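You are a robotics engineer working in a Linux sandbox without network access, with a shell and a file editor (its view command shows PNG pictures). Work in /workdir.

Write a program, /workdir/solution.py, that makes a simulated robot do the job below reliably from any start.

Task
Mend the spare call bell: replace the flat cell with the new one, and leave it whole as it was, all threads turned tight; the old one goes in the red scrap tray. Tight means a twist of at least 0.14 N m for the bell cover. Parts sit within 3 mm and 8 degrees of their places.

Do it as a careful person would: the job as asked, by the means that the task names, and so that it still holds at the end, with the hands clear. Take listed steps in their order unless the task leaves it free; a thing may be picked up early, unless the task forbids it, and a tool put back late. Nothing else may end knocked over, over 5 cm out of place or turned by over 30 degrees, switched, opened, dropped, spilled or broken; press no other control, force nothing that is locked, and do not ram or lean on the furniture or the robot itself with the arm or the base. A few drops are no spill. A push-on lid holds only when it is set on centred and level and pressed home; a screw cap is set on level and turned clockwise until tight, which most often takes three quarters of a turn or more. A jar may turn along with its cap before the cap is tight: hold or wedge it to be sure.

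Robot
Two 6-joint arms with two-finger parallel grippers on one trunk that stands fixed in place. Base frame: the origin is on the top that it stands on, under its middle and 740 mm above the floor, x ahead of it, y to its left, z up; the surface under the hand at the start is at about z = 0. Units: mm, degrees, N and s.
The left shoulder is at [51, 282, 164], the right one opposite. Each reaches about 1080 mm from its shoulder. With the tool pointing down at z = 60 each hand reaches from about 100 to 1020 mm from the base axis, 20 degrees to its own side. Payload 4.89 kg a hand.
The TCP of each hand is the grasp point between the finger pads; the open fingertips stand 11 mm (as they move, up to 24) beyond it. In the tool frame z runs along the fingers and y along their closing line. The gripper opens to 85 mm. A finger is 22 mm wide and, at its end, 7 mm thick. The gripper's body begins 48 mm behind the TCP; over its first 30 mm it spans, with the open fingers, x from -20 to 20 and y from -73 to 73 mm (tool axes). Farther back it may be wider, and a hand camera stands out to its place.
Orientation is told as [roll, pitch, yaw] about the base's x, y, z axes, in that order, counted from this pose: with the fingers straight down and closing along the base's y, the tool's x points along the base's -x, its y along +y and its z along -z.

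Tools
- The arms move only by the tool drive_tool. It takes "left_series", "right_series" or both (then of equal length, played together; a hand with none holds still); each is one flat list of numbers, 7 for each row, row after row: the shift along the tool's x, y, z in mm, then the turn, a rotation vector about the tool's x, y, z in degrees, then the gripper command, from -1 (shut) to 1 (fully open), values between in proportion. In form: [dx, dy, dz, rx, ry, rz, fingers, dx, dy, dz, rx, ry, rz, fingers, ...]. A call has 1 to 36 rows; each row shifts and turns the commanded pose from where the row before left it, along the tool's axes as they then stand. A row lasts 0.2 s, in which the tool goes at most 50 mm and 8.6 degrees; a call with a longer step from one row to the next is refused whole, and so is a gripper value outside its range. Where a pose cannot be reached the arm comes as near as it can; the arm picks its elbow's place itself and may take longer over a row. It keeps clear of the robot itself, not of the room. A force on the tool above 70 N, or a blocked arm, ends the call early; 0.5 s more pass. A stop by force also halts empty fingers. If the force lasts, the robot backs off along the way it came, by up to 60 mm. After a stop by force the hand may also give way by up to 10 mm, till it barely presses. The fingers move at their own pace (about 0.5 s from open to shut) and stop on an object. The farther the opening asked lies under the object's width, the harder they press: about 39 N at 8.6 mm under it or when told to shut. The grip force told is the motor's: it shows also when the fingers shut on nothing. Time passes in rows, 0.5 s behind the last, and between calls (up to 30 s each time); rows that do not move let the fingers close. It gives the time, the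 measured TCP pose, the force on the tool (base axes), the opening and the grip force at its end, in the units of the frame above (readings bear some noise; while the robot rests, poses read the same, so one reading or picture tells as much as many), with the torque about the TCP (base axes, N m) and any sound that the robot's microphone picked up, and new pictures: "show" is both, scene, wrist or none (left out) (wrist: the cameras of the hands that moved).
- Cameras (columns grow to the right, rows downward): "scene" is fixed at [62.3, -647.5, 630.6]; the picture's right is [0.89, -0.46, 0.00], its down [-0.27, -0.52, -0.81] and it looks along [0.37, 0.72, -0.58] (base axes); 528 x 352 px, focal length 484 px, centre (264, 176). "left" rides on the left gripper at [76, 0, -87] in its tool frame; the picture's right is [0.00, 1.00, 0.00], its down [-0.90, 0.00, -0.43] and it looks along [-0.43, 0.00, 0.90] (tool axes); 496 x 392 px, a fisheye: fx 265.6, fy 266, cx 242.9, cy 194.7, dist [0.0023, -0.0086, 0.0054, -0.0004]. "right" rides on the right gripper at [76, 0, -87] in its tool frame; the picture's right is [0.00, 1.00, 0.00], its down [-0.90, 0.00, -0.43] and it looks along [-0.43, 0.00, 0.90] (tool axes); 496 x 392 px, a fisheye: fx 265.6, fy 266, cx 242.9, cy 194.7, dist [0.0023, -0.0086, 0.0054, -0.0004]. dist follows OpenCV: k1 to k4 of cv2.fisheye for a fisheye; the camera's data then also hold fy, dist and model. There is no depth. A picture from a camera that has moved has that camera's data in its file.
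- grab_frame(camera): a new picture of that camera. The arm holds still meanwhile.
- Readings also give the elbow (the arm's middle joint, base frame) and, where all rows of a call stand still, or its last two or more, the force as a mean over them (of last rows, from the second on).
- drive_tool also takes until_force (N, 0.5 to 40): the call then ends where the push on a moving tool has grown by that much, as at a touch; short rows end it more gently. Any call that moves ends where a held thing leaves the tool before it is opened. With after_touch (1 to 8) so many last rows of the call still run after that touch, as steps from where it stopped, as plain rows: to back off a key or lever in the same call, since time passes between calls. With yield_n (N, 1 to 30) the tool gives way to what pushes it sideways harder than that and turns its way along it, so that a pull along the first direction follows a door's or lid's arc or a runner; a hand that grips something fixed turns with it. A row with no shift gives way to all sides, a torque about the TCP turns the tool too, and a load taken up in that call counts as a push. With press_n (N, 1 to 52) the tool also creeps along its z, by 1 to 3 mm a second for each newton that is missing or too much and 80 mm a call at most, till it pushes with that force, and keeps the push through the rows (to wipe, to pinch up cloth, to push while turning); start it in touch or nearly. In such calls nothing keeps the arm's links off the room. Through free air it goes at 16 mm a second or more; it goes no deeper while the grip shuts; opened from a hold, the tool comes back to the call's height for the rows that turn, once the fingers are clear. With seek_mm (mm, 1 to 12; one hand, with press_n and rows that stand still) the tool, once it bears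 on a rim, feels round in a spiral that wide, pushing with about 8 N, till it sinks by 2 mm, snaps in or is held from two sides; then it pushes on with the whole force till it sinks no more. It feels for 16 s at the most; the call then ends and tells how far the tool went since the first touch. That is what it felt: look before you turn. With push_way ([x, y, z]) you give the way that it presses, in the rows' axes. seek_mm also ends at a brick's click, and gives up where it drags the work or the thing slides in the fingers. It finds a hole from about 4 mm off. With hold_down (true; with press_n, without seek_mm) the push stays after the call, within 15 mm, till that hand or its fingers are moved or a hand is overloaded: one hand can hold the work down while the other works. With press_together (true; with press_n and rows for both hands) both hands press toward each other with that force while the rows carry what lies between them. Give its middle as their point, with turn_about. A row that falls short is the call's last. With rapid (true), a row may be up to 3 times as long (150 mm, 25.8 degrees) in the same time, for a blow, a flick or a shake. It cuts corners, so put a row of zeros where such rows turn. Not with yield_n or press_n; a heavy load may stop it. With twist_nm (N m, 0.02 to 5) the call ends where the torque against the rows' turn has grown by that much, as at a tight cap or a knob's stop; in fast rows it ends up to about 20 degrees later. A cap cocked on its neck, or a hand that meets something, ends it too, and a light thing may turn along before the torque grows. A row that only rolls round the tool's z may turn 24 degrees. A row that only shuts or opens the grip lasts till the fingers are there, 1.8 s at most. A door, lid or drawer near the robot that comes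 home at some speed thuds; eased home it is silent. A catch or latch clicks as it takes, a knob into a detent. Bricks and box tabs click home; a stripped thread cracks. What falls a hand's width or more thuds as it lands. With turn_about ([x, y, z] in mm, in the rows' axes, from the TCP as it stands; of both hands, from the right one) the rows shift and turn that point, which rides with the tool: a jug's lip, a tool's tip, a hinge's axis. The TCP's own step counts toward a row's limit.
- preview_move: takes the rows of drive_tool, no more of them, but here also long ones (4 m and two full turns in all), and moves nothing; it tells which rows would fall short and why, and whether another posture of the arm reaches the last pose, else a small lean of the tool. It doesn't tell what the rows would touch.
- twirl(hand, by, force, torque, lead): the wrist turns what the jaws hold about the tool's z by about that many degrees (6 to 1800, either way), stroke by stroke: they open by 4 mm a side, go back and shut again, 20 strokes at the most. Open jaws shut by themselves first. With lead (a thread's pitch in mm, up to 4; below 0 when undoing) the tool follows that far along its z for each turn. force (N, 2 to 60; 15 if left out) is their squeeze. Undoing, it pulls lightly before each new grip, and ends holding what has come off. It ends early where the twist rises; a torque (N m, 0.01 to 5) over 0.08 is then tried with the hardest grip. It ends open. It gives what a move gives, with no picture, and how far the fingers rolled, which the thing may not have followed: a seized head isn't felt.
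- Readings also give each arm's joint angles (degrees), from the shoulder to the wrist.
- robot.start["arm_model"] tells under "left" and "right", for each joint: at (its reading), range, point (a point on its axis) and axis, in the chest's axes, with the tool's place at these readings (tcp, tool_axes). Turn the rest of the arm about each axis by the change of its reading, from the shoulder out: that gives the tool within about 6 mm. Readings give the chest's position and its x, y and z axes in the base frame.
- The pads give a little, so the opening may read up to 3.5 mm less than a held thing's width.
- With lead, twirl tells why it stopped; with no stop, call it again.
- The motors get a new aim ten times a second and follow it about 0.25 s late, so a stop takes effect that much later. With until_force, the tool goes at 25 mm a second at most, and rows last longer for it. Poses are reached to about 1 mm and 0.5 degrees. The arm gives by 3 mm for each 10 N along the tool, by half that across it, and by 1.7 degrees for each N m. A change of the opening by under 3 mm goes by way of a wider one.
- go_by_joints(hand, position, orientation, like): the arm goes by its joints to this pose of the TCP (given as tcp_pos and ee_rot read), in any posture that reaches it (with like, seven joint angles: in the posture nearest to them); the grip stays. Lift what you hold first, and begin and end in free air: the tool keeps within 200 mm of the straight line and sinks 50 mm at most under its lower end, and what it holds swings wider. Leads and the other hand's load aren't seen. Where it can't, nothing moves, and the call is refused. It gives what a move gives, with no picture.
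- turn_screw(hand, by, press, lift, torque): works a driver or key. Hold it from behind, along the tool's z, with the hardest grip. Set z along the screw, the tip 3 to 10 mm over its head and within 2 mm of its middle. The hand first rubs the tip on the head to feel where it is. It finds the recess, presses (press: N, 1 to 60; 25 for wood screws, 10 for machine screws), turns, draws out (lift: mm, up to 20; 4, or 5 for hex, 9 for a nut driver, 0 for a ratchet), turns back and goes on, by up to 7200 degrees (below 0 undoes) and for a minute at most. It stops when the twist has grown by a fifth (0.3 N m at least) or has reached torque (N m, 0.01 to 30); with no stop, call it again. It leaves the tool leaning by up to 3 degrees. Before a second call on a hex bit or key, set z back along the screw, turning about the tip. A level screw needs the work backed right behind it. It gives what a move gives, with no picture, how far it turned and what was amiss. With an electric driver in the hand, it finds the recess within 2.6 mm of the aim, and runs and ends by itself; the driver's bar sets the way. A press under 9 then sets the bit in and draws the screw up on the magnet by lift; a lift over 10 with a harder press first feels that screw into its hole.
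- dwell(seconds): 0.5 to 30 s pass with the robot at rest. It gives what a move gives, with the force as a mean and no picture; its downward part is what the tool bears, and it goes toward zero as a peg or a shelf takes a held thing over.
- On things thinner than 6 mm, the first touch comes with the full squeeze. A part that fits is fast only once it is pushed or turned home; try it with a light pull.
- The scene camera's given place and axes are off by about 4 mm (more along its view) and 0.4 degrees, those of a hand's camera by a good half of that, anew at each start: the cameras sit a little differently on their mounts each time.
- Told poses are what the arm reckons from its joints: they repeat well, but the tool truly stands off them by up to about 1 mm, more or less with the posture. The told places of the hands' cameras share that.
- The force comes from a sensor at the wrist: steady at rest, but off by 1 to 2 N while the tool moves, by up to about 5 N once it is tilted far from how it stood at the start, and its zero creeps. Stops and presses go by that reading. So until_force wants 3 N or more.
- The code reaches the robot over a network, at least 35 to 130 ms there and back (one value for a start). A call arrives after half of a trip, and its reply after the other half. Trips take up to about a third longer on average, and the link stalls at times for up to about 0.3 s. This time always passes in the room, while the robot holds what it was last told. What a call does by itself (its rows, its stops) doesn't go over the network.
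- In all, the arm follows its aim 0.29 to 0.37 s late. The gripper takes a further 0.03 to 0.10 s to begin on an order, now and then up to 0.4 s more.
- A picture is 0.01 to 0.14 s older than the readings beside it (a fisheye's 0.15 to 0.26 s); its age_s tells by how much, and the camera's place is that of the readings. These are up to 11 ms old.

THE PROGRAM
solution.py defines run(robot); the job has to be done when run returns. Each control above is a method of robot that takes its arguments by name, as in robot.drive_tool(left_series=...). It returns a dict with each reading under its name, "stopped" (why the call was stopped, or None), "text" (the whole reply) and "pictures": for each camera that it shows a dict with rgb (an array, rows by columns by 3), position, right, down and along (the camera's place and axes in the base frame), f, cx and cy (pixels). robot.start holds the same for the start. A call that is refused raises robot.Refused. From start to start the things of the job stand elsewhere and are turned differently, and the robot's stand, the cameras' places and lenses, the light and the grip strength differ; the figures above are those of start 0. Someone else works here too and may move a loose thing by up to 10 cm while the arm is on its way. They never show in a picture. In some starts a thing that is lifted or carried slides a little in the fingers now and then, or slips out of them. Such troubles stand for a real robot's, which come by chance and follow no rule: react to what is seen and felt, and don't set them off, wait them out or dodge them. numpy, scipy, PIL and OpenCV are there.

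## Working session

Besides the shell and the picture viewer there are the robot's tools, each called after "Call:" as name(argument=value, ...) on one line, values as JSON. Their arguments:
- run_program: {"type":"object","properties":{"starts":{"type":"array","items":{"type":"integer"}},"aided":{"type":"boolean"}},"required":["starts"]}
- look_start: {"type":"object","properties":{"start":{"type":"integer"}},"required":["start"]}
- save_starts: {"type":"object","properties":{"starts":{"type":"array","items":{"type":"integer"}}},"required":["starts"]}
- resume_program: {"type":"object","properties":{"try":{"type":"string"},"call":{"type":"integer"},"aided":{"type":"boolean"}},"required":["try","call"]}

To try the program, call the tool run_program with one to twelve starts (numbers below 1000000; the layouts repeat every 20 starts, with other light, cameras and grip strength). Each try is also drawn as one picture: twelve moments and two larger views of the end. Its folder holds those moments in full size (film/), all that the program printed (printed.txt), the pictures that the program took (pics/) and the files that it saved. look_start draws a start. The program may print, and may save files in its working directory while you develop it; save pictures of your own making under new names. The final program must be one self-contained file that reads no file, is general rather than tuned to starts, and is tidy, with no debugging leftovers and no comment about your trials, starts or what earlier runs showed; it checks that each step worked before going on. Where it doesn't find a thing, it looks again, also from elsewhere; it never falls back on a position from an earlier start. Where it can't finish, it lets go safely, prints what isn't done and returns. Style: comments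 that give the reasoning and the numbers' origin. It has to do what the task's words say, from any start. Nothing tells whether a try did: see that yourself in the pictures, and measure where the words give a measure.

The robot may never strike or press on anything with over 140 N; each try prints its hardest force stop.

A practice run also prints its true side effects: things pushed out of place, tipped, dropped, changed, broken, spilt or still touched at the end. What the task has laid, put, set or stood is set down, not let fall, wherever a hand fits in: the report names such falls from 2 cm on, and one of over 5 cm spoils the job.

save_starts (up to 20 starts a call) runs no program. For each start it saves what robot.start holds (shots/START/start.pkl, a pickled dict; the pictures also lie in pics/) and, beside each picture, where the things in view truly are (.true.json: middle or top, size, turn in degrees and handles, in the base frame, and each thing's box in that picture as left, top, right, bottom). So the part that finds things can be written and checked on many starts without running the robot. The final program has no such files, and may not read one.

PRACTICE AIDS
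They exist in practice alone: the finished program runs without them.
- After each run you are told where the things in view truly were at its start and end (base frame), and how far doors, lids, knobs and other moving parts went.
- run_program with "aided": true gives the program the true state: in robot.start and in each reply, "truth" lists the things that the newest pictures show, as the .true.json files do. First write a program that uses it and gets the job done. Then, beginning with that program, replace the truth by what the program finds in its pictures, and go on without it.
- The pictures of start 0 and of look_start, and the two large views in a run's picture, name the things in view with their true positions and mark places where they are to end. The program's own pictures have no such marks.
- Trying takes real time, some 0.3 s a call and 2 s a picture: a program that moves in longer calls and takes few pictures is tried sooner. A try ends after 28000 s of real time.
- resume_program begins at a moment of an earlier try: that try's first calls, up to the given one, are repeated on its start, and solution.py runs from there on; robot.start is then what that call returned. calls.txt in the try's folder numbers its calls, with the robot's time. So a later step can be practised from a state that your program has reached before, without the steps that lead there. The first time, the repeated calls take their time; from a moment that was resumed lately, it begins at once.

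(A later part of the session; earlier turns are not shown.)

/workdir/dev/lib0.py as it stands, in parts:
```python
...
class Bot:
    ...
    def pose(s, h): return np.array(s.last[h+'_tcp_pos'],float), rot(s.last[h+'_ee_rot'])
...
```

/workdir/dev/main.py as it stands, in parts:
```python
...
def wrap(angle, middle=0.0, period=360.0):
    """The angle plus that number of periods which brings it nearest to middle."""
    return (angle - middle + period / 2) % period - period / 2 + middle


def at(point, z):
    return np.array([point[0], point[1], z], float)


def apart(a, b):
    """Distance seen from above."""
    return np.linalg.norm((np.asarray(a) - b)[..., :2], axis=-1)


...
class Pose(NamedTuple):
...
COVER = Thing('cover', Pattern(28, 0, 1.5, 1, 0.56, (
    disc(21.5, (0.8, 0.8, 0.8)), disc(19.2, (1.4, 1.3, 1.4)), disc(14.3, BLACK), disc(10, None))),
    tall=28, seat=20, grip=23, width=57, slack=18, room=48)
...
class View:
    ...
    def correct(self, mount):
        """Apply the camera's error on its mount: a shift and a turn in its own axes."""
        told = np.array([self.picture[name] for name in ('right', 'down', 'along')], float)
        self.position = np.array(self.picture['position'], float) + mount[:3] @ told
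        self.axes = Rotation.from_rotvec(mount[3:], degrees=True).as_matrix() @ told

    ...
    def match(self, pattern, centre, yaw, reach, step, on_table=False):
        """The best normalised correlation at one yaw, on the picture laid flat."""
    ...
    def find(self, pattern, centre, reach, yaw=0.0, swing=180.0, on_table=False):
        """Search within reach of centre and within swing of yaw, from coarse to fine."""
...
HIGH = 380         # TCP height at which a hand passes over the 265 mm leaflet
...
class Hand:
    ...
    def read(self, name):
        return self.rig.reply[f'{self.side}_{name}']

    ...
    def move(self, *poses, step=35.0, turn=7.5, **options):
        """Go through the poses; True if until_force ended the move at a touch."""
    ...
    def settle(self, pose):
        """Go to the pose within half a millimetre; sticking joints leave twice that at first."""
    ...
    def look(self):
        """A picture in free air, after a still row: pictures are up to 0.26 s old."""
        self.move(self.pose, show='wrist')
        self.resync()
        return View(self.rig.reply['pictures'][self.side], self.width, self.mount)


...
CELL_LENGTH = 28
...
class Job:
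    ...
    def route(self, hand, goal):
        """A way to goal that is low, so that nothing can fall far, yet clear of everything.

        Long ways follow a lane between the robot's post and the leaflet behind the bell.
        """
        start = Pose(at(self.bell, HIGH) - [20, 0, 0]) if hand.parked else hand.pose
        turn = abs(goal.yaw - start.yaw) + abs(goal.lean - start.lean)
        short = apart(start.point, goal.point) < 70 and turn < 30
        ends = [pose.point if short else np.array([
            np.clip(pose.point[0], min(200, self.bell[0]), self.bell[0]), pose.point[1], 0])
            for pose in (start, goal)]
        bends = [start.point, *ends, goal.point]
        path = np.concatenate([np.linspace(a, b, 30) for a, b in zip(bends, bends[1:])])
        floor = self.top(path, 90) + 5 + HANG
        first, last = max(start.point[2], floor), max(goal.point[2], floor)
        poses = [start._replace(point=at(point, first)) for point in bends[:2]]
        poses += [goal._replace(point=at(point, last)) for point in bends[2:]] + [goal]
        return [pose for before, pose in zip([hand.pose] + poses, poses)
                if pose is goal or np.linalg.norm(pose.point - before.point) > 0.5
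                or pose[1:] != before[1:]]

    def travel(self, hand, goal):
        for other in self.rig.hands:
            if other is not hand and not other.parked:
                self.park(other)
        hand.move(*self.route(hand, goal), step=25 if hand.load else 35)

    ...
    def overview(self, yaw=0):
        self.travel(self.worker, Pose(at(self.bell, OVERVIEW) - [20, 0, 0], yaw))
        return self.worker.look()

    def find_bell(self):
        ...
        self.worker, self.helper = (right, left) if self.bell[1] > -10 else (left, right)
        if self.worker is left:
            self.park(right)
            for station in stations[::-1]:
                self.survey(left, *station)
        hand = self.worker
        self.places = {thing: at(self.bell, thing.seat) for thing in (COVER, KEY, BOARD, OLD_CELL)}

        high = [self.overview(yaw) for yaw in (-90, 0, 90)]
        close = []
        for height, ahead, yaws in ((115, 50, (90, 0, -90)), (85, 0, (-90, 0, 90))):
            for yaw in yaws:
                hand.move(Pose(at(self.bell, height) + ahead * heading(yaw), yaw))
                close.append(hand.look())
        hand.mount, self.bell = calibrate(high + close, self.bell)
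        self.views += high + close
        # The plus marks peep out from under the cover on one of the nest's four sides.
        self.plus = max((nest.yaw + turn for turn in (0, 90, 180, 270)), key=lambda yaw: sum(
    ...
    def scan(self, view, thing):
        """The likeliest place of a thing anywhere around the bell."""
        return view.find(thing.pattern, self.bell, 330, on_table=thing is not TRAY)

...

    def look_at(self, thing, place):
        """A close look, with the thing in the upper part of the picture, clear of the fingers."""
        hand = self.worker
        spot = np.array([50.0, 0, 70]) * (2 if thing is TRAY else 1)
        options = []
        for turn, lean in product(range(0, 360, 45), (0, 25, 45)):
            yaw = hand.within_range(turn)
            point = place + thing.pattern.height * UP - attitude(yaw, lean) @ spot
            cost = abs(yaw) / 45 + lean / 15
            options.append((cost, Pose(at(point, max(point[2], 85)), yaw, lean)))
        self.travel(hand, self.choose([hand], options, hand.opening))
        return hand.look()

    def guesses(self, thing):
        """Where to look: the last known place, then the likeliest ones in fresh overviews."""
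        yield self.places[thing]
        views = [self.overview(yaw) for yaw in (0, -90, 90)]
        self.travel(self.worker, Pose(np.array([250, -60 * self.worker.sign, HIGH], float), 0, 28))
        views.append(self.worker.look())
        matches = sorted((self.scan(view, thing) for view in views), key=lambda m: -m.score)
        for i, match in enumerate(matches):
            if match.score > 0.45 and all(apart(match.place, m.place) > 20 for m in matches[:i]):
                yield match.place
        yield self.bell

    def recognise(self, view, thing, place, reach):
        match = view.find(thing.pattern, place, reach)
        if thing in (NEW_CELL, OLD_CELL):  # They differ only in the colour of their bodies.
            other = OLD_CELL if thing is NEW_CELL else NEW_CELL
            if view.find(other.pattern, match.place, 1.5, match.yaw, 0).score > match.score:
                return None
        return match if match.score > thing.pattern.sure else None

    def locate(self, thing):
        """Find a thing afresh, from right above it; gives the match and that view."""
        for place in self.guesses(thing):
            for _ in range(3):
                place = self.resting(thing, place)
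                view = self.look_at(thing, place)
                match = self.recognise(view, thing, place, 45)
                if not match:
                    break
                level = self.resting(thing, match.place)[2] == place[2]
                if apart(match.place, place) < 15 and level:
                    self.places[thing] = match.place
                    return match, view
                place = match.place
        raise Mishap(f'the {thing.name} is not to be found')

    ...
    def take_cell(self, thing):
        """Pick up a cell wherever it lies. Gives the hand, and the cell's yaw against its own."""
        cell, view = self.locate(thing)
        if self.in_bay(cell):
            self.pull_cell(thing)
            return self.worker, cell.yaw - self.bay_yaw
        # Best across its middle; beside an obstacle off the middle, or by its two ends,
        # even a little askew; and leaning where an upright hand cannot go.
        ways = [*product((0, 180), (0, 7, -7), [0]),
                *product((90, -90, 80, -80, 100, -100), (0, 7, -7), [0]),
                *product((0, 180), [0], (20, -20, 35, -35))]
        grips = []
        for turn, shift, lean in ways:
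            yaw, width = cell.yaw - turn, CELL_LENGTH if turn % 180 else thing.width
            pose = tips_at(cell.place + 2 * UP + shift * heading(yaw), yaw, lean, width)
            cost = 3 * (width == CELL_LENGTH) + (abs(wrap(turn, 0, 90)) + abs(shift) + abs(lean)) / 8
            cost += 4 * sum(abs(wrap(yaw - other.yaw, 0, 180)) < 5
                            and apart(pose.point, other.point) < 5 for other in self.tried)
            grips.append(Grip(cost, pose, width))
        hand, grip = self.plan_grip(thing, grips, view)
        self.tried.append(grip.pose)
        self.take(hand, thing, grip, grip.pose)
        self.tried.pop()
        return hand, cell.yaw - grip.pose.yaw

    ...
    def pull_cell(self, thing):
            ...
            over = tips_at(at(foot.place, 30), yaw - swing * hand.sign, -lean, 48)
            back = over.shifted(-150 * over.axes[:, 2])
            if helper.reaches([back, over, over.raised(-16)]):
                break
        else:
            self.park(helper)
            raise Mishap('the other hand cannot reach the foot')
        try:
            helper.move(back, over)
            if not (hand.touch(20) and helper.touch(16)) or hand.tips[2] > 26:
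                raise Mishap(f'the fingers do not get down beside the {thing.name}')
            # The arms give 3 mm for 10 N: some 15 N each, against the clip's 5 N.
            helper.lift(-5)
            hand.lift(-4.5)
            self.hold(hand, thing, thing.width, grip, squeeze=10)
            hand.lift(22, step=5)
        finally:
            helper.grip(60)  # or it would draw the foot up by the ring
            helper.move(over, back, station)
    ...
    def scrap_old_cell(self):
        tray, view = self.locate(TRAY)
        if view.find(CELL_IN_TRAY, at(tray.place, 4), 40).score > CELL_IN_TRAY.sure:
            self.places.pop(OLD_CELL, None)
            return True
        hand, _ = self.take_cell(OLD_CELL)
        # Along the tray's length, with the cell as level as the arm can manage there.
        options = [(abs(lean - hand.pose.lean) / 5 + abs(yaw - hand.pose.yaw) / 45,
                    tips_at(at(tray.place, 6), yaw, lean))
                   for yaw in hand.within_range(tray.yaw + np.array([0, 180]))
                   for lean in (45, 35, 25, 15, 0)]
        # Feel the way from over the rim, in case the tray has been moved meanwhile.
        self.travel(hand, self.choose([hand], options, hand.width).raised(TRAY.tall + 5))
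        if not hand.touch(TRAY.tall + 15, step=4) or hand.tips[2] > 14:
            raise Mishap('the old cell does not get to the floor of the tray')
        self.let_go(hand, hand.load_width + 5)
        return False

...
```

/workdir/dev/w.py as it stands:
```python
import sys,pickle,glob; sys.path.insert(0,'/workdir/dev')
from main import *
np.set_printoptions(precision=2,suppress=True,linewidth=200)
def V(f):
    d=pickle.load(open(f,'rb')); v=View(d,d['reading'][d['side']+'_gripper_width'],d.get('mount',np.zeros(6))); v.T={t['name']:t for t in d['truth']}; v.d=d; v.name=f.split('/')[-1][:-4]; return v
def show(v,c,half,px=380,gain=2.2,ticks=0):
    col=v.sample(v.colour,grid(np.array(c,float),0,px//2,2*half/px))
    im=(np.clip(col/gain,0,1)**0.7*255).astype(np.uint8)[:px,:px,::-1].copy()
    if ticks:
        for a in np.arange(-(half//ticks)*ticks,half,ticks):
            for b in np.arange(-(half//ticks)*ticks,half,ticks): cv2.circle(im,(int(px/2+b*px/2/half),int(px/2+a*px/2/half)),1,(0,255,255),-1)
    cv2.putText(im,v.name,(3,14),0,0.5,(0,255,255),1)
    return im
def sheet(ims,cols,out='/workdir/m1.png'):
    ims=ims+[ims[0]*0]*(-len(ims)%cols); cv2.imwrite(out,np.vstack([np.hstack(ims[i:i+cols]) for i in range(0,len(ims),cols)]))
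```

View /workdir/runs/027_start41/film.png

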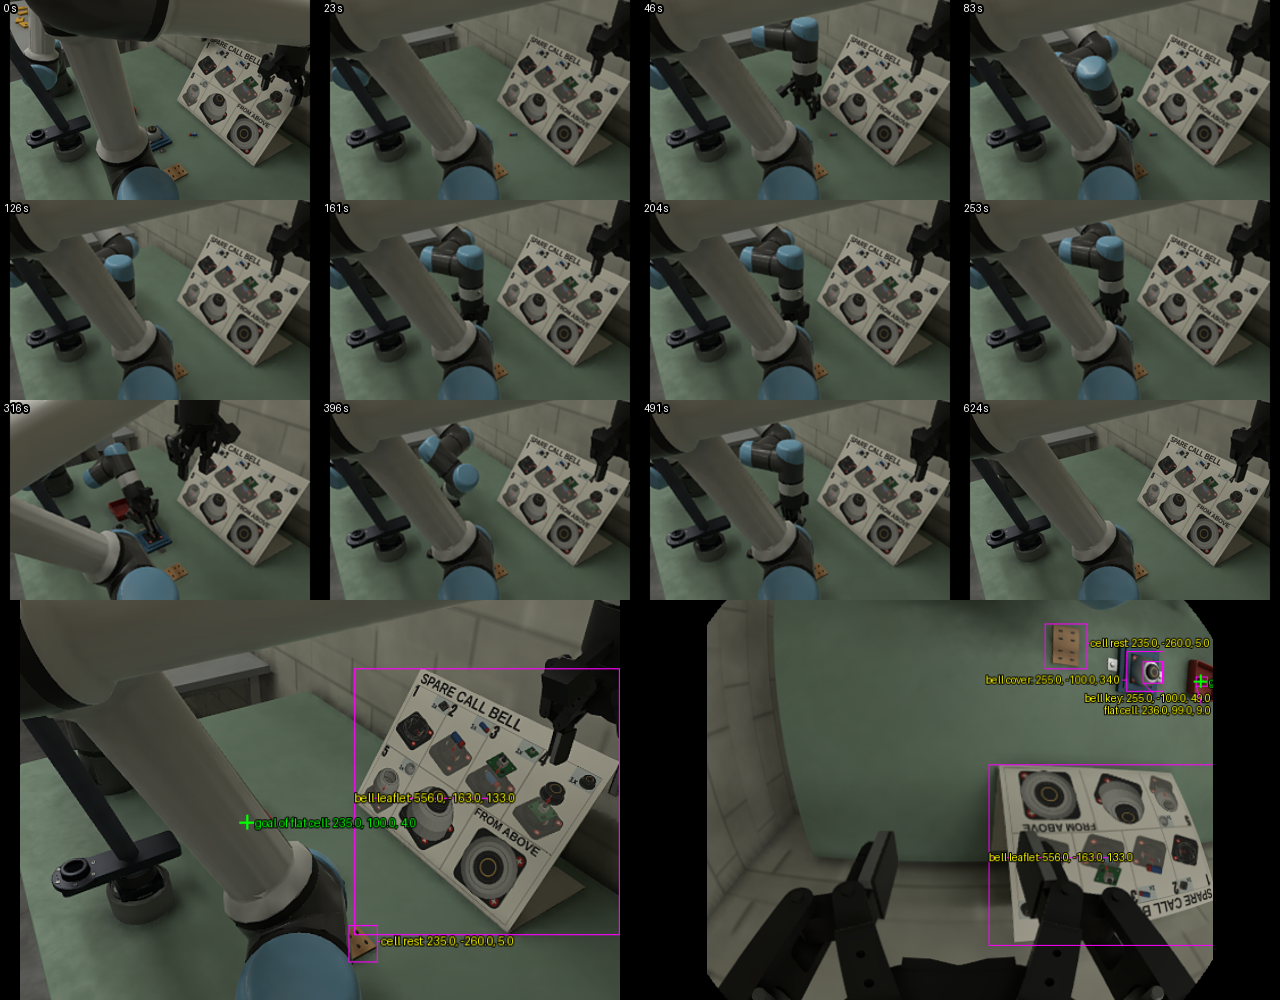

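```bash
cd /workdir && cat > dev/brief.sh <<'EOF'
# brief.sh RUN [exclude] : the notable lines of a run
grep -E "^  |'[a-z]" /workdir/runs/$1/log.txt | grep -vE 'changed by as much' | sed -E 's/^([0-9]+) [0-9.]+ (drive|twirl) (.) \[[^]]*\] \[[^]]*\] /\1 \3 /' | grep -vE "${2:-zzzz}" | cut -c1-${3:-140}
EOF
bash dev/brief.sh 027_start41 "    no |see foot" 220 | awk '/== put the old/{g=1} g'; bash dev/brief.sh 027_start52 "    no " | head -22; grep -B8 -A3 "MISHAP" runs/027_start41/log.txt | cut -c1-200
```

```text
  == put the old cell in the tray
  see tray 0.81 [235.6, 99.6, 0.0] -90.22
  see old cell 0.89 [255.9, -100.6, 19.5] -89.78
  touch l None tips [255.9, -99.7, 23.4] tcp 48.5
  touch r None tips [254.8, -100.0, 19.8] tcp 43.7
186 l F [0.2, -1.1, -0.8] w 0.0 16.6 ['stopped in row 5 (left hand): the held thing left the tool; the commanded pose is now the measured one']
  MISHAP the old cell slipped from the fingers
  == put the old cell in the tray
    T flat cell [256.0, -100.0, 25.0] -88.0 12
  see tray 0.83 [236.1, 99.1, 0.0] -90.22
  see old cell 0.88 [256.5, -99.8, 19.5] -89.78
  touch l None tips [255.5, -100.6, 23.2] tcp 48.3
  touch r None tips [253.5, -102.1, 24.5] tcp 48.4
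214 l F [0.1, -1.5, -1.0] w 10.0 21.9 ['heard: pop']
  chose [236.1, 89.6, 31.1] -90.22 45 crowd 16
  touch l old cell tips [235.9, 99.0, 7.4] tcp 32.5
  == put the old cell in the tray
    T flat cell [236.0, 99.0, 9.0] 85.0 11
  see tray 0.81 [236.6, 99.1, 0.0] -90.22
  == fit the new cell
  see new cell 0.9 [159.1, -100.3, 0.0] -89.78
  see new cell 0.87 [159.4, -100.9, 0.0] -89.78
  touch l None tips [159.5, -100.9, -0.2] tcp 24.6
    T new cell [254.0, -100.0, 44.0] -90.0 6
  touch l new cell tips [255.3, -99.8, 27.0] tcp 52.1
  == fit the new cell
    T new cell [255.0, -100.0, 29.0] -90.0 7
  see new cell 0.89 [255.8, -100.2, 19.5] -90.22
  touch l None tips [255.8, -100.4, 28.9] tcp 53.9
  == fit the new cell
    T new cell [255.0, -100.0, 25.0] -90.0 7
  see new cell 0.9 [255.7, -99.7, 19.5] -90.22
  == put the switch board back
  see switch board 0.86 [167.6, -151.9, 0.0] -87.56
  grip left switch board 16.25 [167.6, -151.9, 28.5] 2.44 0.0 12
  touch l switch board tips [255.7, -100.0, 36.0] tcp 60.5
  == put the switch board back
    T switch board [255.0, -100.0, 39.0] -89.0 0
  see switch board 0.75 [255.4, -99.5, 32.0] -88.89
  == put the key back
  see key 0.84 [107.0, -87.0, 0.0] 0.0
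  grip left key 2.21 [107.0, -87.0, 28.7] 0.0 0.0 29
  touch l key tips [255.7, -99.9, 47.1] tcp 70.8
  == put the key back
    T bell key [255.0, -100.0, 49.0] -88.0 0
  see key 0.85 [255.4, -99.5, 42.0] 0.0
  == screw the cover tight
  see cover 0.81 [175.7, -2.8, 0.0] 0.0
  see key 0.85 [255.8, -99.6, 42.0] 0.0
  see cover 0.82 [175.7, -3.0, 0.0] 0.0
  grip left cover 14.21 [175.7, -3.0, 23.0] 0.0 0.0 57
  touch l cover tips [256.0, -99.7, 26.9] tcp 46.7
329 l F [0.1, 0.0, -0.3] w 70.5 0.1 ['fingers rolled: 699.0', 'strokes: 6', 'stopped: the twist at the wrist rose to the torque asked for']
  == screw the cover tight
    T bell cover [255.0, -100.0, 34.0] -89.0 0
  see cover 0.7 [255.4, -99.6, 20.0] 0.0
  see key 0.85 [255.5, -99.3, 42.0] 0.0
  == find the bell
  bell left [304.8, -49.9, 0.0] 270.0 [-0.4, 1.1, 1.4, 0.1, -0.2, 0.1] [318.5, -108.2, 0.0] [283.9, 149.0, 0.0]
  == lay the new cell ready
  see new cell 0.82 [316.3, -109.0, 0.0] -171.11
  chose [212.8, -40.3, 28.1] 90.0 45 crowd 0
  see new cell 0.83 [316.5, -108.9, 0.0] -172.0
  grip left new cell 9.38 [316.3, -115.9, 25.7] -92.0 0 28
  chose [212.8, -49.9, 25.7] -10.0 0 crowd 16
  touch l new cell tips [213.4, -50.4, 2.5] tcp 26.2
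  == lay the new cell ready
    T new cell [207.0, -48.0, 5.0] -91.0 11
  see new cell 0.9 [206.4, -48.0, 0.0] -90.22
  == take the cover off
  see cover NONE (0.40645432472229004, array([304.125, -49.5  ,  20.   ]))
  see cover NONE (0.39023032784461975, array([303.9013415 , -49.68107334,  20.        ]))
  MISHAP the cover is not to be found
  == take the cover off
  see cover NONE (0.41877397894859314, array([304.3125, -49.5   ,  20.    ]))
  see cover NONE (0.4136430025100708, array([304.2763415 , -49.30607334,  20.        ]))
  MISHAP the cover is not to be found
  == take the cover off
  see cover NONE (0.3833414614200592, array([304.3125, -49.3125,  20.    ]))
181 322.3 drive l [254.9, -90.3, 48.5] [0.1, 44.8, 96.3] F [-0.1, -1.4, 0.6] w 12.5 0.2 ["stopped in row 10 (left hand): the force on the tool changed by as much as was asked; the commanded pose now l
  touch l None tips [255.9, -99.7, 23.4] tcp 48.5
182 324.5 drive r [255.5, -103.3, 43.7] [0.0, -35.1, 101.4] F [0.2, -0.7, 0.6] w 48.0 0.1 ["stopped in row 8 (right hand): the force on the tool changed by as much as was asked; the commanded pose now
  touch r None tips [254.8, -100.0, 19.8] tcp 43.7
183 325.5 drive r [256.0, -103.2, 43.3] [0.1, -35.3, 101.5] F [-1.9, -0.8, 16.2] w 49.5 2.1 []
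184 326.4 drive l [254.9, -90.3, 48.4] [0.0, 45.1, 96.1] F [-1.0, -0.9, 9.1] w 12.5 0.0 []
185 327.6 drive l [254.7, -90.4, 48.2] [0.1, 45.0, 96.2] F [-1.2, -1.3, 10.0] w 10.0 21.9 []
186 329.1 drive l [254.7, -90.9, 56.5] [0.0, 44.7, 96.2] F [0.2, -1.1, -0.8] w 0.0 16.6 ['stopped in row 5 (left hand): the held thing left the tool; the commanded pose is now the measured one']
  MISHAP the old cell slipped from the fingers
187 330.8 drive r [256.2, -103.4, 43.9] [0.1, -35.3, 101.4] F [0.4, 0.3, 0.0] w 60.0 0.0 []
188 334.5 drive r [245.1, -300.0, 379.5] [0.0, -0.3, 91.5] F [-0.7, 0.3, -1.5] w 60.0 0.0 []
189 338.3 drive r [380.0, -449.6, 380.2] [0.1, -0.1, -0.3] F [0.3, -0.3, -1.2] w 60.0 0.2 []
```

```bash
cd /workdir && python3 - <<'EOF'
import sys; sys.path.insert(0,'dev')
from w import *
ims=[]
fs=sorted(glob.glob('runs/027_start52/*_cover.pkl'))[:2]+sorted(glob.glob('runs/027_start41/*_cover.pkl'))[::2][:3]+sorted(glob.glob('runs/023_start40/*_cover.pkl'))[::2]+sorted(glob.glob('runs/021_*/*_cover.pkl'))[:5]
for f in fs:
    v=V(f); t=v.T.get('bell cover')
    if not t: continue
    c=np.array(t['centre'])+[0,0,14]; ims.append(show(v,c,42,px=300)); print(f,v.find(COVER.pattern,c-[0,0,28],10))
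sheet(ims,4)
EOF
```

```text
runs/027_start52/058_cover.pkl Match(score=0.4062359929084778, place=array([304.06, -49.44,  20.  ]), yaw=0.0)
runs/027_start52/070_cover.pkl Match(score=0.3900543451309204, place=array([303.88, -49.62,  20.  ]), yaw=0.0)
runs/027_start41/063_cover.pkl Match(score=0.6778417825698853, place=array([255.56, -99.62,  20.  ]), yaw=0.0)
runs/027_start41/119_cover.pkl Match(score=0.8093149065971375, place=array([175.81,  -2.81,   0.  ]), yaw=0.0)
runs/027_start41/316_cover.pkl Match(score=0.5202179551124573, place=array([176.75,  -2.44,   0.  ]), yaw=0.0)
runs/023_start40/054_cover.pkl Match(score=0.6773173213005066, place=array([254.44,  -0.19,  20.  ]), yaw=0.0)
runs/023_start40/111_cover.pkl Match(score=0.8292028903961182, place=array([149.25,  59.44,   0.  ]), yaw=0.0)
runs/021_start11/209_cover.pkl Match(score=0.8265256881713867, place=array([294.25, -43.69,   0.  ]), yaw=0.0)
```

View /workdir/m1.png

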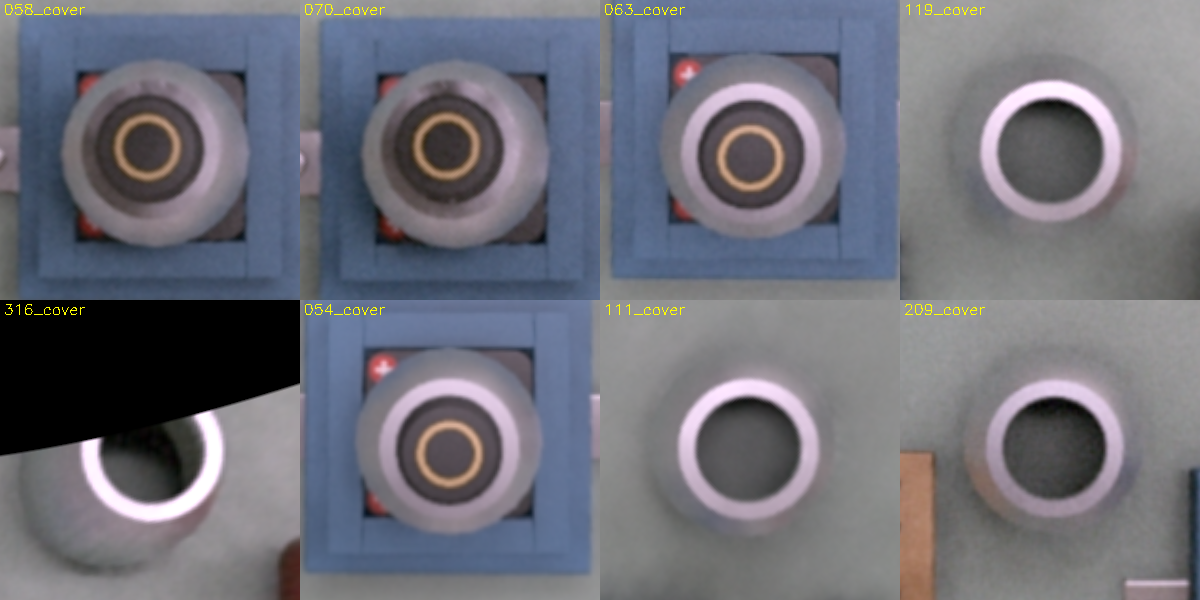

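```bash
cd /workdir && sed -n 55,66p runs/027_start52/log.txt | cut -c1-120; grep -B3 -m1 "see cover" runs/027_start52/log.txt | cut -c1-120; python3 - <<'EOF'
import sys; sys.path.insert(0,'dev')
from w import *
ims=[]
for r in ('027_start52','027_start41','023_start40'):
  fs=sorted(glob.glob('runs/%s/*_find_bell.pkl'%r))+sorted(glob.glob('runs/%s/*_overview.pkl'%r))[1:2]
  for f in fs:
    v=V(f); v.correct(V(sorted(glob.glob('runs/%s/*_cover.pkl'%r))[0]).d['mount']); t=v.T.get('bell cover')
    c=np.array(t['centre'])+[0,0,14]; ims.append(show(v,c,35,px=170)); print(f[5:],(v.position-c).round(),round(v.find(COVER.pattern,c-[0,0,28],10).score,2))
sheet(ims,7)
EOF
```

```text
51 115.7 drive l [213.4, -49.7, 50.4] [-0.1, 0.0, -10.4] F [0.1, -0.1, -0.6] w 38.8 0.0 []
  == lay the new cell ready
53 118.0 drive l [263.0, -49.4, 85.0] [-0.2, 0.0, 0.0] F [0.0, -0.1, -0.3] w 38.8 0.0 []
54 119.1 drive l [262.9, -49.4, 85.1] [-0.2, 0.0, 0.0] F [0.2, 0.2, -0.1] w 38.8 0.2 []
    T new cell [207.0, -48.0, 5.0] -91.0 11
  see new cell 0.9 [206.4, -48.0, 0.0] -90.22
  == take the cover off
    no left [265.0, -15.3, 118.0] 135.0 0
57 124.7 drive l [265.4, -86.3, 118.8] [0.0, 0.1, -134.7] F [0.0, 0.1, -0.4] w 38.8 0.1 []
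58 125.8 drive l [265.5, -86.3, 118.8] [0.0, 0.1, -134.7] F [0.1, 0.2, -0.3] w 38.8 0.1 []
  see cover NONE (0.40645432472229004, array([304.125, -49.5  ,  20.   ]))
59 130.7 drive l [284.5, -49.2, 259.4] [-0.1, 0.0, -0.2] F [0.3, -0.1, -0.6] w 38.8 0.0 []
    no left [265.0, -15.3, 118.0] 135.0 0
57 124.7 drive l [265.4, -86.3, 118.8] [0.0, 0.1, -134.7] F [0.0, 0.1, -0.4] w 38.8 0.1 []
58 125.8 drive l [265.5, -86.3, 118.8] [0.0, 0.1, -134.7] F [0.1, 0.2, -0.3] w 38.8 0.1 []
  see cover NONE (0.40645432472229004, array([304.125, -49.5  ,  20.   ]))
027_start52/019_find_bell.pkl [ -5. -24. 153.] 0.73
027_start52/021_find_bell.pkl [-28.  -2. 153.] 0.66
027_start52/023_find_bell.pkl [ -5.  23. 154.] 0.63
027_start52/025_find_bell.pkl [ -5.  74. 123.] 0.35
027_start52/027_find_bell.pkl [-79.  -0. 122.] 0.35
027_start52/029_find_bell.pkl [ -4. -75. 124.] 0.42
027_start52/015_overview.pkl [-99.  -1. 298.] 0.6
027_start41/019_find_bell.pkl [ -4. -23. 152.] 0.72
027_start41/021_find_bell.pkl [-24.   4. 151.] 0.67
027_start41/023_find_bell.pkl [  3.  24. 151.] 0.67
027_start41/025_find_bell.pkl [  3.  74. 121.] 0.34
027_start41/027_find_bell.pkl [-74.   4. 122.] 0.35
027_start41/029_find_bell.pkl [ -4. -74. 121.] 0.38
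027_start41/015_overview.pkl [-93.   4. 296.] 0.62
023_start40/014_find_bell.pkl [  0. -30. 153.] 0.7
023_start40/016_find_bell.pkl [-28.  -2. 153.] 0.66
023_start40/018_find_bell.pkl [ -0.  25. 153.] 0.69
023_start40/020_find_bell.pkl [ -1.  76. 122.] 0.33
023_start40/022_find_bell.pkl [-77.  -2. 123.] 0.36
023_start40/024_find_bell.pkl [  0. -80. 123.] 0.52
023_start40/010_overview.pkl [-97.  -2. 297.] 0.59
```

View /workdir/m1.png

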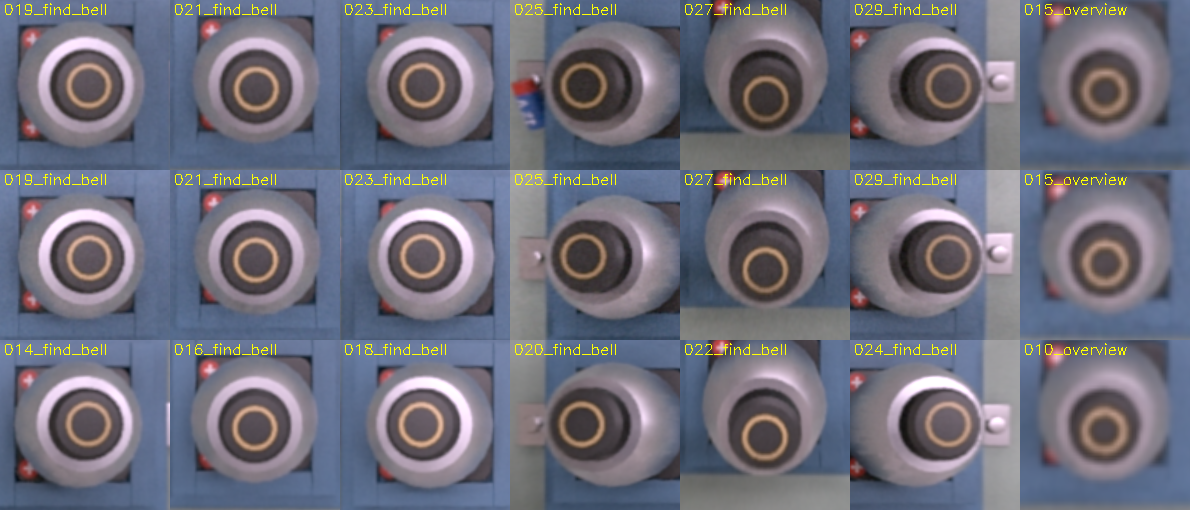

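```bash
cd /workdir && python3 - <<'EOF'
p='/workdir/dev/main.py'; s=open(p).read()
def rep(a,b):
    global s
    assert s.count(a)==1,(s.count(a),a)
    s=s.replace(a,b)
def between(a,b,new):
    global s
    i=s.index(a); j=s.index(b,i); s=s[:i]+new+s[j:]
rep('''        poses += [goal._replace(point=at(point, last)) for point in bends[2:]] + [goal]
''','''        poses += [goal._replace(point=at(point, last)) for point in bends[2:]] + [goal]
        if abs(goal.yaw - start.yaw) > 30:  # A leaning hand would sweep wide.
            poses[1:3] = [pose._replace(lean=0) for pose in poses[1:3]]
''')
rep('''        high = [self.overview(yaw) for yaw in (-90, 0, 90)]
''','''        # From beyond the bell, the camera sees past the leaflet how much room it leaves.
        for yaw in (90, -90):
            hand.move(Pose(at(self.bell, HIGH) + [170, 0, 0], yaw))
            self.views.append(hand.look())
        hand.move(Pose(at(self.bell, HIGH) - [20, 0, 0], -90))
        high = [self.overview(yaw) for yaw in (-90, 0, 90)]
''')
rep("    def look_at(self, thing, place):","    def look_at(self, thing, place, side=0):")
rep("            cost = abs(yaw) / 45 + lean / 15\n","            cost = abs(yaw - side) / 30 + lean / 10\n")
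between("    def guesses(self","    def recognise(self",'''    def guesses(self, thing):
        """Where to look, and with which yaw.

        First the last known place, then the likeliest ones in fresh overviews; and these from
        three sides, as from some the polished cover mirrors something dark.
        """
        yield self.places[thing], 0
        views = [self.overview(yaw) for yaw in (0, -90, 90)]
        self.travel(self.worker, Pose(np.array([250, -60 * self.worker.sign, HIGH], float), 0, 28))
        views.append(self.worker.look())
        matches = sorted((self.scan(view, thing) for view in views), key=lambda m: -m.score)
        places = [match.place for match in matches if match.score > 0.45]
        places += [self.places[thing], self.bell]
        for side, (i, place) in product((0, 90, -90), enumerate(places)):
            if all(apart(place, other) > 20 for other in places[:i]):
                yield place, side

''')
rep("        for place in self.guesses(thing):","        for place, side in self.guesses(thing):")
rep("                view = self.look_at(thing, place)\n","                view = self.look_at(thing, place, side)\n")
rep("abs(yaw - hand.pose.yaw) / 45,","abs(yaw - hand.pose.yaw) / 15,")
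rep("            helper.move(back, over)\n","            helper.move(back, over)\n            helper.settle(over)\n")
rep('''            cost = 3 * (width == CELL_LENGTH) + (abs(wrap(turn, 0, 90)) + abs(shift) + abs(lean)) / 8
''','''            cost = 3 * (width > 10) + (abs(wrap(turn, 0, 90)) + abs(shift) + abs(lean)) / 8
''')
open(p,'w').write(s)
EOF
awk 'length>100{print FILENAME": "FNR}' dev/main.py; cat dev/main.py dev/hook.py > solution.py; python3 -c "import ast;ast.parse(open('solution.py').read())"
```

```text
(no output)
```

Call:
run_program(starts=[52,54,57,58,51,47], aided=true)

```text
start 52: the program ran to its end; ended at 602 s after 326 calls; force stops 0; side effects: none; picture: runs/028_start52/film.png
truly, at the start (base frame, mm): bell key middle [305.0, -50.0, 49.0], turned -90.0 degrees; new cell middle [316.0, -109.0, 9.0], turned -172.0 degrees; bell cover middle [305.0, -50.0, 34.0], turned -90.0 degrees; red scrap tray top [285.0, 150.0, 4.0], turned -90.0 degrees; bell leaflet middle [551.0, -88.0, 133.0], turned -83.0 degrees; scrap tray middle [285.0, 150.0, 15.0], turned -90.0 degrees; cell rest middle [285.0, -210.0, 5.0], turned -90.0 degrees; bell foot middle [305.0, -50.0, 24.0], turned -90.0 degrees
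truly, at the end (base frame, mm): bell key middle [306.0, -50.0, 49.0], turned -85.0 degrees; bell cover middle [305.0, -50.0, 34.0], turned -90.0 degrees; flat cell middle [285.0, 148.0, 9.0], turned -91.0 degrees; red scrap tray top [286.0, 147.0, 4.0], turned -90.0 degrees
The bell has its new cell and is closed tight; the old cell is in the tray.

start 54: the program ran to its end; ended at 168 s after 167 calls; force stops 0; side effects: none; picture: runs/028_start54/film.png
truly, at the start (base frame, mm): bell key middle [255.0, -100.0, 49.0], turned -90.0 degrees; new cell middle [113.0, -248.0, 5.0], turned -121.0 degrees; bell cover middle [255.0, -100.0, 34.0], turned -90.0 degrees; red scrap tray top [235.0, 100.0, 4.0], turned -90.0 degrees; bell leaflet middle [460.0, -40.0, 133.0], turned -86.0 degrees; bell foot middle [255.0, -100.0, 24.0], turned -90.0 degrees; scrap tray middle [235.0, 100.0, 15.0], turned -90.0 degrees; cell rest middle [235.0, -260.0, 5.0], turned -90.0 degrees
truly, at the end (base frame, mm): bell key middle [255.0, -100.0, 49.0], turned -90.0 degrees; new cell middle [113.0, -248.0, 5.0], turned -121.0 degrees; bell cover middle [255.0, -100.0, 34.0], turned -90.0 degrees; red scrap tray top [235.0, 100.0, 4.0], turned -90.0 degrees; cell rest middle [235.0, -260.0, 5.0], turned -90.0 degrees
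mishap 45 the left hand could not go on: out of reach
mishap 58 the left hand could not go on: out of reach
mishap 71 the left hand could not go on: out of reach
mishap 84 the left hand could not go on: out of reach
mishap 97 the left hand could not go on: out of reach
mishap 110 the left hand could not go on: out of reach
mishap 123 the left hand could not go on: out of reach
mishap 136 the left hand could not go on: out of reach
mishap 149 the left hand could not go on: out of reach
mishap 162 the left hand could not go on: out of reach
mishap 164 the left hand could not go on: out of reach
Could not lay the new cell ready: the left hand could not go on: out of reach.
Not done: lay the new cell ready; take the cover off; take the key off; take the switch board off; put the old cell in the tray; fit the new cell; put the switch board back; put the key back; screw the cover tight.

start 57: the program ran to its end; ended at 596 s after 330 calls; force stops 0; side effects: none; picture: runs/028_start57/film.png
truly, at the start (base frame, mm): bell key middle [255.0, 50.0, 49.0], turned -90.0 degrees; new cell middle [110.0, -118.0, 8.0], turned 108.0 degrees; bell cover middle [255.0, 50.0, 34.0], turned -90.0 degrees; red scrap tray top [235.0, 250.0, 4.0], turned -90.0 degrees; bell leaflet middle [467.0, 131.0, 133.0], turned -105.0 degrees; scrap tray middle [235.0, 250.0, 15.0], turned -90.0 degrees
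truly, at the end (base frame, mm): bell key middle [255.0, 50.0, 49.0], turned -86.0 degrees; bell cover middle [255.0, 50.0, 34.0], turned -88.0 degrees; flat cell middle [239.0, 249.0, 9.0], turned -94.0 degrees; red scrap tray top [235.0, 250.0, 4.0], turned -90.0 degrees; bell leaflet middle [467.0, 131.0, 133.0], turned -105.0 degrees; scrap tray middle [235.0, 250.0, 15.0], turned -90.0 degrees
The bell has its new cell and is closed tight; the old cell is in the tray.

start 58: the program ran to its end; ended at 651 s after 370 calls; force stops 0; side effects: none; picture: runs/028_start58/film.png
truly, at the start (base frame, mm): bell key middle [205.0, 0.0, 49.0], turned -90.0 degrees; bell cover middle [205.0, 0.0, 34.0], turned -90.0 degrees; red scrap tray top [185.0, 200.0, 4.0], turned -90.0 degrees; bell leaflet middle [403.0, 120.0, 133.0], turned -95.0 degrees
truly, at the end (base frame, mm): bell key middle [205.0, 0.0, 49.0], turned -89.0 degrees; bell cover middle [205.0, 0.0, 34.0], turned -89.0 degrees; flat cell middle [185.0, 198.0, 9.0], turned -94.0 degrees; red scrap tray top [185.0, 200.0, 4.0], turned -90.0 degrees; bell leaflet middle [403.0, 120.0, 133.0], turned -95.0 degrees
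mishap 227 the new cell does not go between the contacts
mishap 252 the new cell does not go between the contacts
The bell has its new cell and is closed tight; the old cell is in the tray.

start 51: the program ran to its end; ended at 550 s after 304 calls; force stops 0; side effects: none; picture: runs/028_start51/film.png
truly, at the start (base frame, mm): bell key middle [355.0, 50.0, 49.0], turned -90.0 degrees; new cell middle [444.0, -174.0, 5.0], turned -100.0 degrees; bell cover middle [355.0, 50.0, 34.0], turned -90.0 degrees; red scrap tray top [335.0, 250.0, 4.0], turned -90.0 degrees; bell leaflet middle [552.0, 174.0, 133.0], turned -102.0 degrees; cell rest middle [335.0, -110.0, 5.0], turned -90.0 degrees; bell foot middle [355.0, 50.0, 24.0], turned -90.0 degrees; scrap tray middle [335.0, 250.0, 15.0], turned -90.0 degrees
truly, at the end (base frame, mm): bell key middle [355.0, 50.0, 49.0], turned -87.0 degrees; new cell middle [355.0, 49.0, 25.0], turned -90.0 degrees; bell cover middle [355.0, 50.0, 34.0], turned -86.0 degrees; flat cell middle [337.0, 247.0, 9.0], turned -95.0 degrees; red scrap tray top [335.0, 250.0, 4.0], turned -90.0 degrees; scrap tray middle [335.0, 250.0, 15.0], turned -90.0 degrees; bell leaflet middle [552.0, 174.0, 133.0], turned -102.0 degrees
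The bell has its new cell and is closed tight; the old cell is in the tray.

start 47: the program ran to its end; ended at 630 s after 339 calls; force stops 0; side effects: none; picture: runs/028_start47/film.png
truly, at the start (base frame, mm): bell key middle [355.0, 50.0, 49.0], turned -90.0 degrees; new cell middle [269.0, -172.0, 5.0], turned -158.0 degrees; bell cover middle [355.0, 50.0, 34.0], turned -90.0 degrees; red scrap tray top [335.0, 250.0, 4.0], turned -90.0 degrees; bell leaflet middle [535.0, 106.0, 133.0], turned -101.0 degrees; cell rest middle [335.0, -110.0, 5.0], turned -90.0 degrees; bell foot middle [355.0, 50.0, 24.0], turned -90.0 degrees; scrap tray middle [335.0, 250.0, 15.0], turned -90.0 degrees
truly, at the end (base frame, mm): bell key middle [355.0, 50.0, 49.0], turned -85.0 degrees; bell cover middle [355.0, 50.0, 34.0], turned -95.0 degrees; flat cell middle [335.0, 254.0, 9.0], turned -93.0 degrees; red scrap tray top [335.0, 250.0, 4.0], turned -90.0 degrees; scrap tray middle [335.0, 250.0, 15.0], turned -90.0 degrees
mishap 153 the switch board slipped from the fingers
mishap 189 the old cell slipped from the fingers
The bell has its new cell and is closed tight; the old cell is in the tray.
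```

```bash
cd /workdir; awk '/== lay the new/{c++} c==1' runs/028_start54/log.txt | cut -c1-250; echo; awk '/== fit the new/{c++} c>=1&&c<=3' runs/028_start58/log.txt | grep -E -B7 -A3 "MISHAP|touch l|touch r new" | cut -c1-125 | head -60
```

```text
  == lay the new cell ready
    no left [196.9, -249.1, 85.0] 0.0 45
    no left [165.0, -196.2, 85.0] 45.0 25
    no left [172.0, -189.1, 85.0] 45.0 45
    no left [186.9, -249.1, 85.0] 0.0 25
    no left [147.4, -213.8, 85.0] 45.0 0
    no left [112.0, -174.2, 85.0] 90.0 25
    no left [162.0, -249.1, 85.0] 0.0 0
43 88.4 drive l [112.4, -165.1, 85.3] [-0.2, 44.9, 90.1] F [2.8, -0.9, 0.4] w 85.2 0.1 []
44 89.2 drive l [112.4, -165.1, 85.3] [-0.2, 44.9, 90.0] F [2.8, -0.7, 0.3] w 85.2 0.1 []
  see new cell 0.88 [111.8, -248.8, 0.0] -120.89
45 91.1 drive l [147.8, -165.0, 90.0] [0.2, 27.1, 90.2] F [1.9, -0.8, 0.3] w 85.2 0.1 ['left hand out of reach, approached as far as the arm can: row 5 (row 5: the arm would meet the other arm; short by 8.0 mm and 4.0 ']
  MISHAP the left hand could not go on: out of reach
46 92.0 drive l [147.7, -165.3, 89.9] [0.2, 27.1, 90.2] F [1.8, -0.7, 0.2] w 85.2 0.1 []
47 92.9 drive l [147.7, -149.6, 121.4] [0.1, 27.2, 90.2] F [1.8, -0.7, 0.5] w 85.2 0.1 []

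222 365.9 drive r [206.3, -10.0, 66.9] [-0.2, 44.7, -90.3] F [-0.9, -0.9, -0.3] w 10.0 33.5 []
    T new cell [206.0, -1.0, 43.0] -90.0 13
223 366.8 drive r [206.2, -10.9, 63.1] [-0.2, 44.8, -90.3] F [-0.6, -0.5, -0.7] w 10.0 32.9 []
224 367.7 drive r [206.1, -9.9, 61.6] [-0.2, 44.7, -90.3] F [-0.5, -0.7, -0.5] w 10.0 32.7 []
225 368.6 drive r [207.2, -11.1, 61.7] [-0.2, 44.7, -90.3] F [-0.6, -0.6, -0.6] w 10.0 33.4 []
226 369.6 drive r [206.3, -10.9, 62.7] [-0.2, 44.7, -90.3] F [-0.3, -0.8, -0.8] w 10.0 33.0 []
227 371.7 drive r [206.1, -11.0, 57.4] [-0.2, 44.7, -90.3] F [-0.7, -0.6, -0.2] w 10.0 33.0 ["stopped in row 8 (right hand): 
  touch r new cell tips [206.1, -1.6, 32.2] tcp 57.4
  MISHAP the new cell does not go between the contacts
228 374.8 drive r [166.8, 86.2, 39.4] [0.5, 45.2, -89.8] F [-0.3, -1.0, -0.3] w 10.0 33.1 []
229 377.1 drive r [166.6, 85.7, 28.6] [0.5, 45.3, -89.8] F [-0.6, -0.6, 0.6] w 10.0 33.2 ["stopped in row 8 (right hand): the
  touch r new cell tips [166.6, 95.4, 3.5] tcp 28.6
230 378.6 drive r [166.8, 85.7, 28.6] [-0.2, 45.3, -89.8] F [-0.7, -0.5, -0.3] w 20.0 0.0 []
231 379.7 drive r [166.7, 85.9, 53.3] [-0.2, 45.3, -89.8] F [-1.0, -0.6, -1.3] w 20.0 0.0 []
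232 380.6 drive r [166.7, 85.9, 53.2] [-0.2, 45.3, -89.8] F [-1.0, -0.3, -1.3] w 25.9 0.0 []
--
247 405.9 drive r [166.9, 86.3, 28.2] [0.0, 45.3, -89.7] F [-0.4, -0.7, -0.4] w 24.0 0.1 []
248 407.0 drive r [167.0, 86.3, 28.1] [0.0, 45.3, -89.7] F [-0.4, -0.5, -0.6] w 10.0 32.6 []
249 410.5 drive r [206.5, -10.7, 66.5] [0.0, 45.3, -89.7] F [-0.5, -0.8, -0.4] w 10.0 32.7 []
250 411.4 drive r [206.5, -10.8, 66.5] [0.0, 45.3, -89.7] F [-0.3, -0.8, -0.3] w 10.0 32.9 []
    T new cell [206.0, -2.0, 43.0] -90.0 11
251 412.4 drive r [206.4, -10.7, 62.5] [0.0, 44.8, -90.3] F [-0.2, -0.8, -0.1] w 10.0 32.6 []
252 414.7 drive r [206.4, -10.8, 56.9] [0.0, 44.8, -90.3] F [0.2, -0.6, -0.2] w 10.0 32.5 ["stopped in row 9 (right hand): th
  touch r new cell tips [206.4, -1.3, 31.8] tcp 56.9
  MISHAP the new cell does not go between the contacts
253 417.8 drive r [166.8, 86.5, 38.9] [0.0, 45.0, -89.7] F [-0.4, -0.4, -0.5] w 10.0 32.7 []
254 419.9 drive r [166.7, 86.6, 28.5] [0.0, 45.0, -89.7] F [-0.3, -1.0, -0.4] w 10.0 32.4 ["stopped in row 7 (right hand): th
  touch r new cell tips [166.7, 96.1, 3.4] tcp 28.5
255 421.0 drive r [166.7, 86.6, 28.5] [0.0, 45.0, -89.7] F [-0.3, -0.9, -0.4] w 20.0 0.1 []
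256 422.1 drive r [166.7, 86.0, 53.7] [-0.1, 45.0, -89.7] F [-0.7, -0.7, -0.4] w 20.0 0.0 []
257 423.2 drive r [166.7, 86.0, 53.7] [0.0, 45.0, -89.7] F [-0.7, -0.4, -0.5] w 25.9 0.1 []
--
271 448.1 drive r [167.2, 85.9, 29.0] [0.0, 45.1, -89.5] F [-0.9, -0.8, -0.6] w 24.0 0.1 []
272 449.2 drive r [167.2, 85.9, 28.9] [0.0, 45.1, -89.5] F [-0.7, -0.7, -0.5] w 10.0 32.3 []
273 452.7 drive r [207.1, -9.8, 67.1] [0.0, 44.8, -90.4] F [-0.4, -0.4, -0.4] w 10.0 32.9 []
274 453.6 drive r [207.0, -9.8, 66.9] [0.0, 44.8, -90.4] F [-0.3, -0.6, -0.5] w 10.0 33.2 []
    T new cell [207.0, -1.0, 43.0] -91.0 9
275 454.6 drive r [207.1, -10.6, 62.6] [0.1, 44.8, -90.4] F [-0.1, -0.5, -0.8] w 10.0 32.5 []
276 457.8 drive r [206.8, -10.4, 52.7] [0.0, 45.1, -90.4] F [-0.5, -0.7, -0.7] w 10.0 32.7 ["stopped in row 12 (right hand): 
  touch r new cell tips [206.9, -0.8, 27.6] tcp 52.7
277 458.9 drive r [206.6, -11.3, 52.9] [0.0, 45.1, -90.4] F [-0.5, -0.8, 0.4] w 15.9 0.2 []
278 460.0 drive r [207.2, -11.4, 77.2] [-0.1, 45.1, -90.5] F [-0.2, -0.2, -0.3] w 15.9 0.1 []
```

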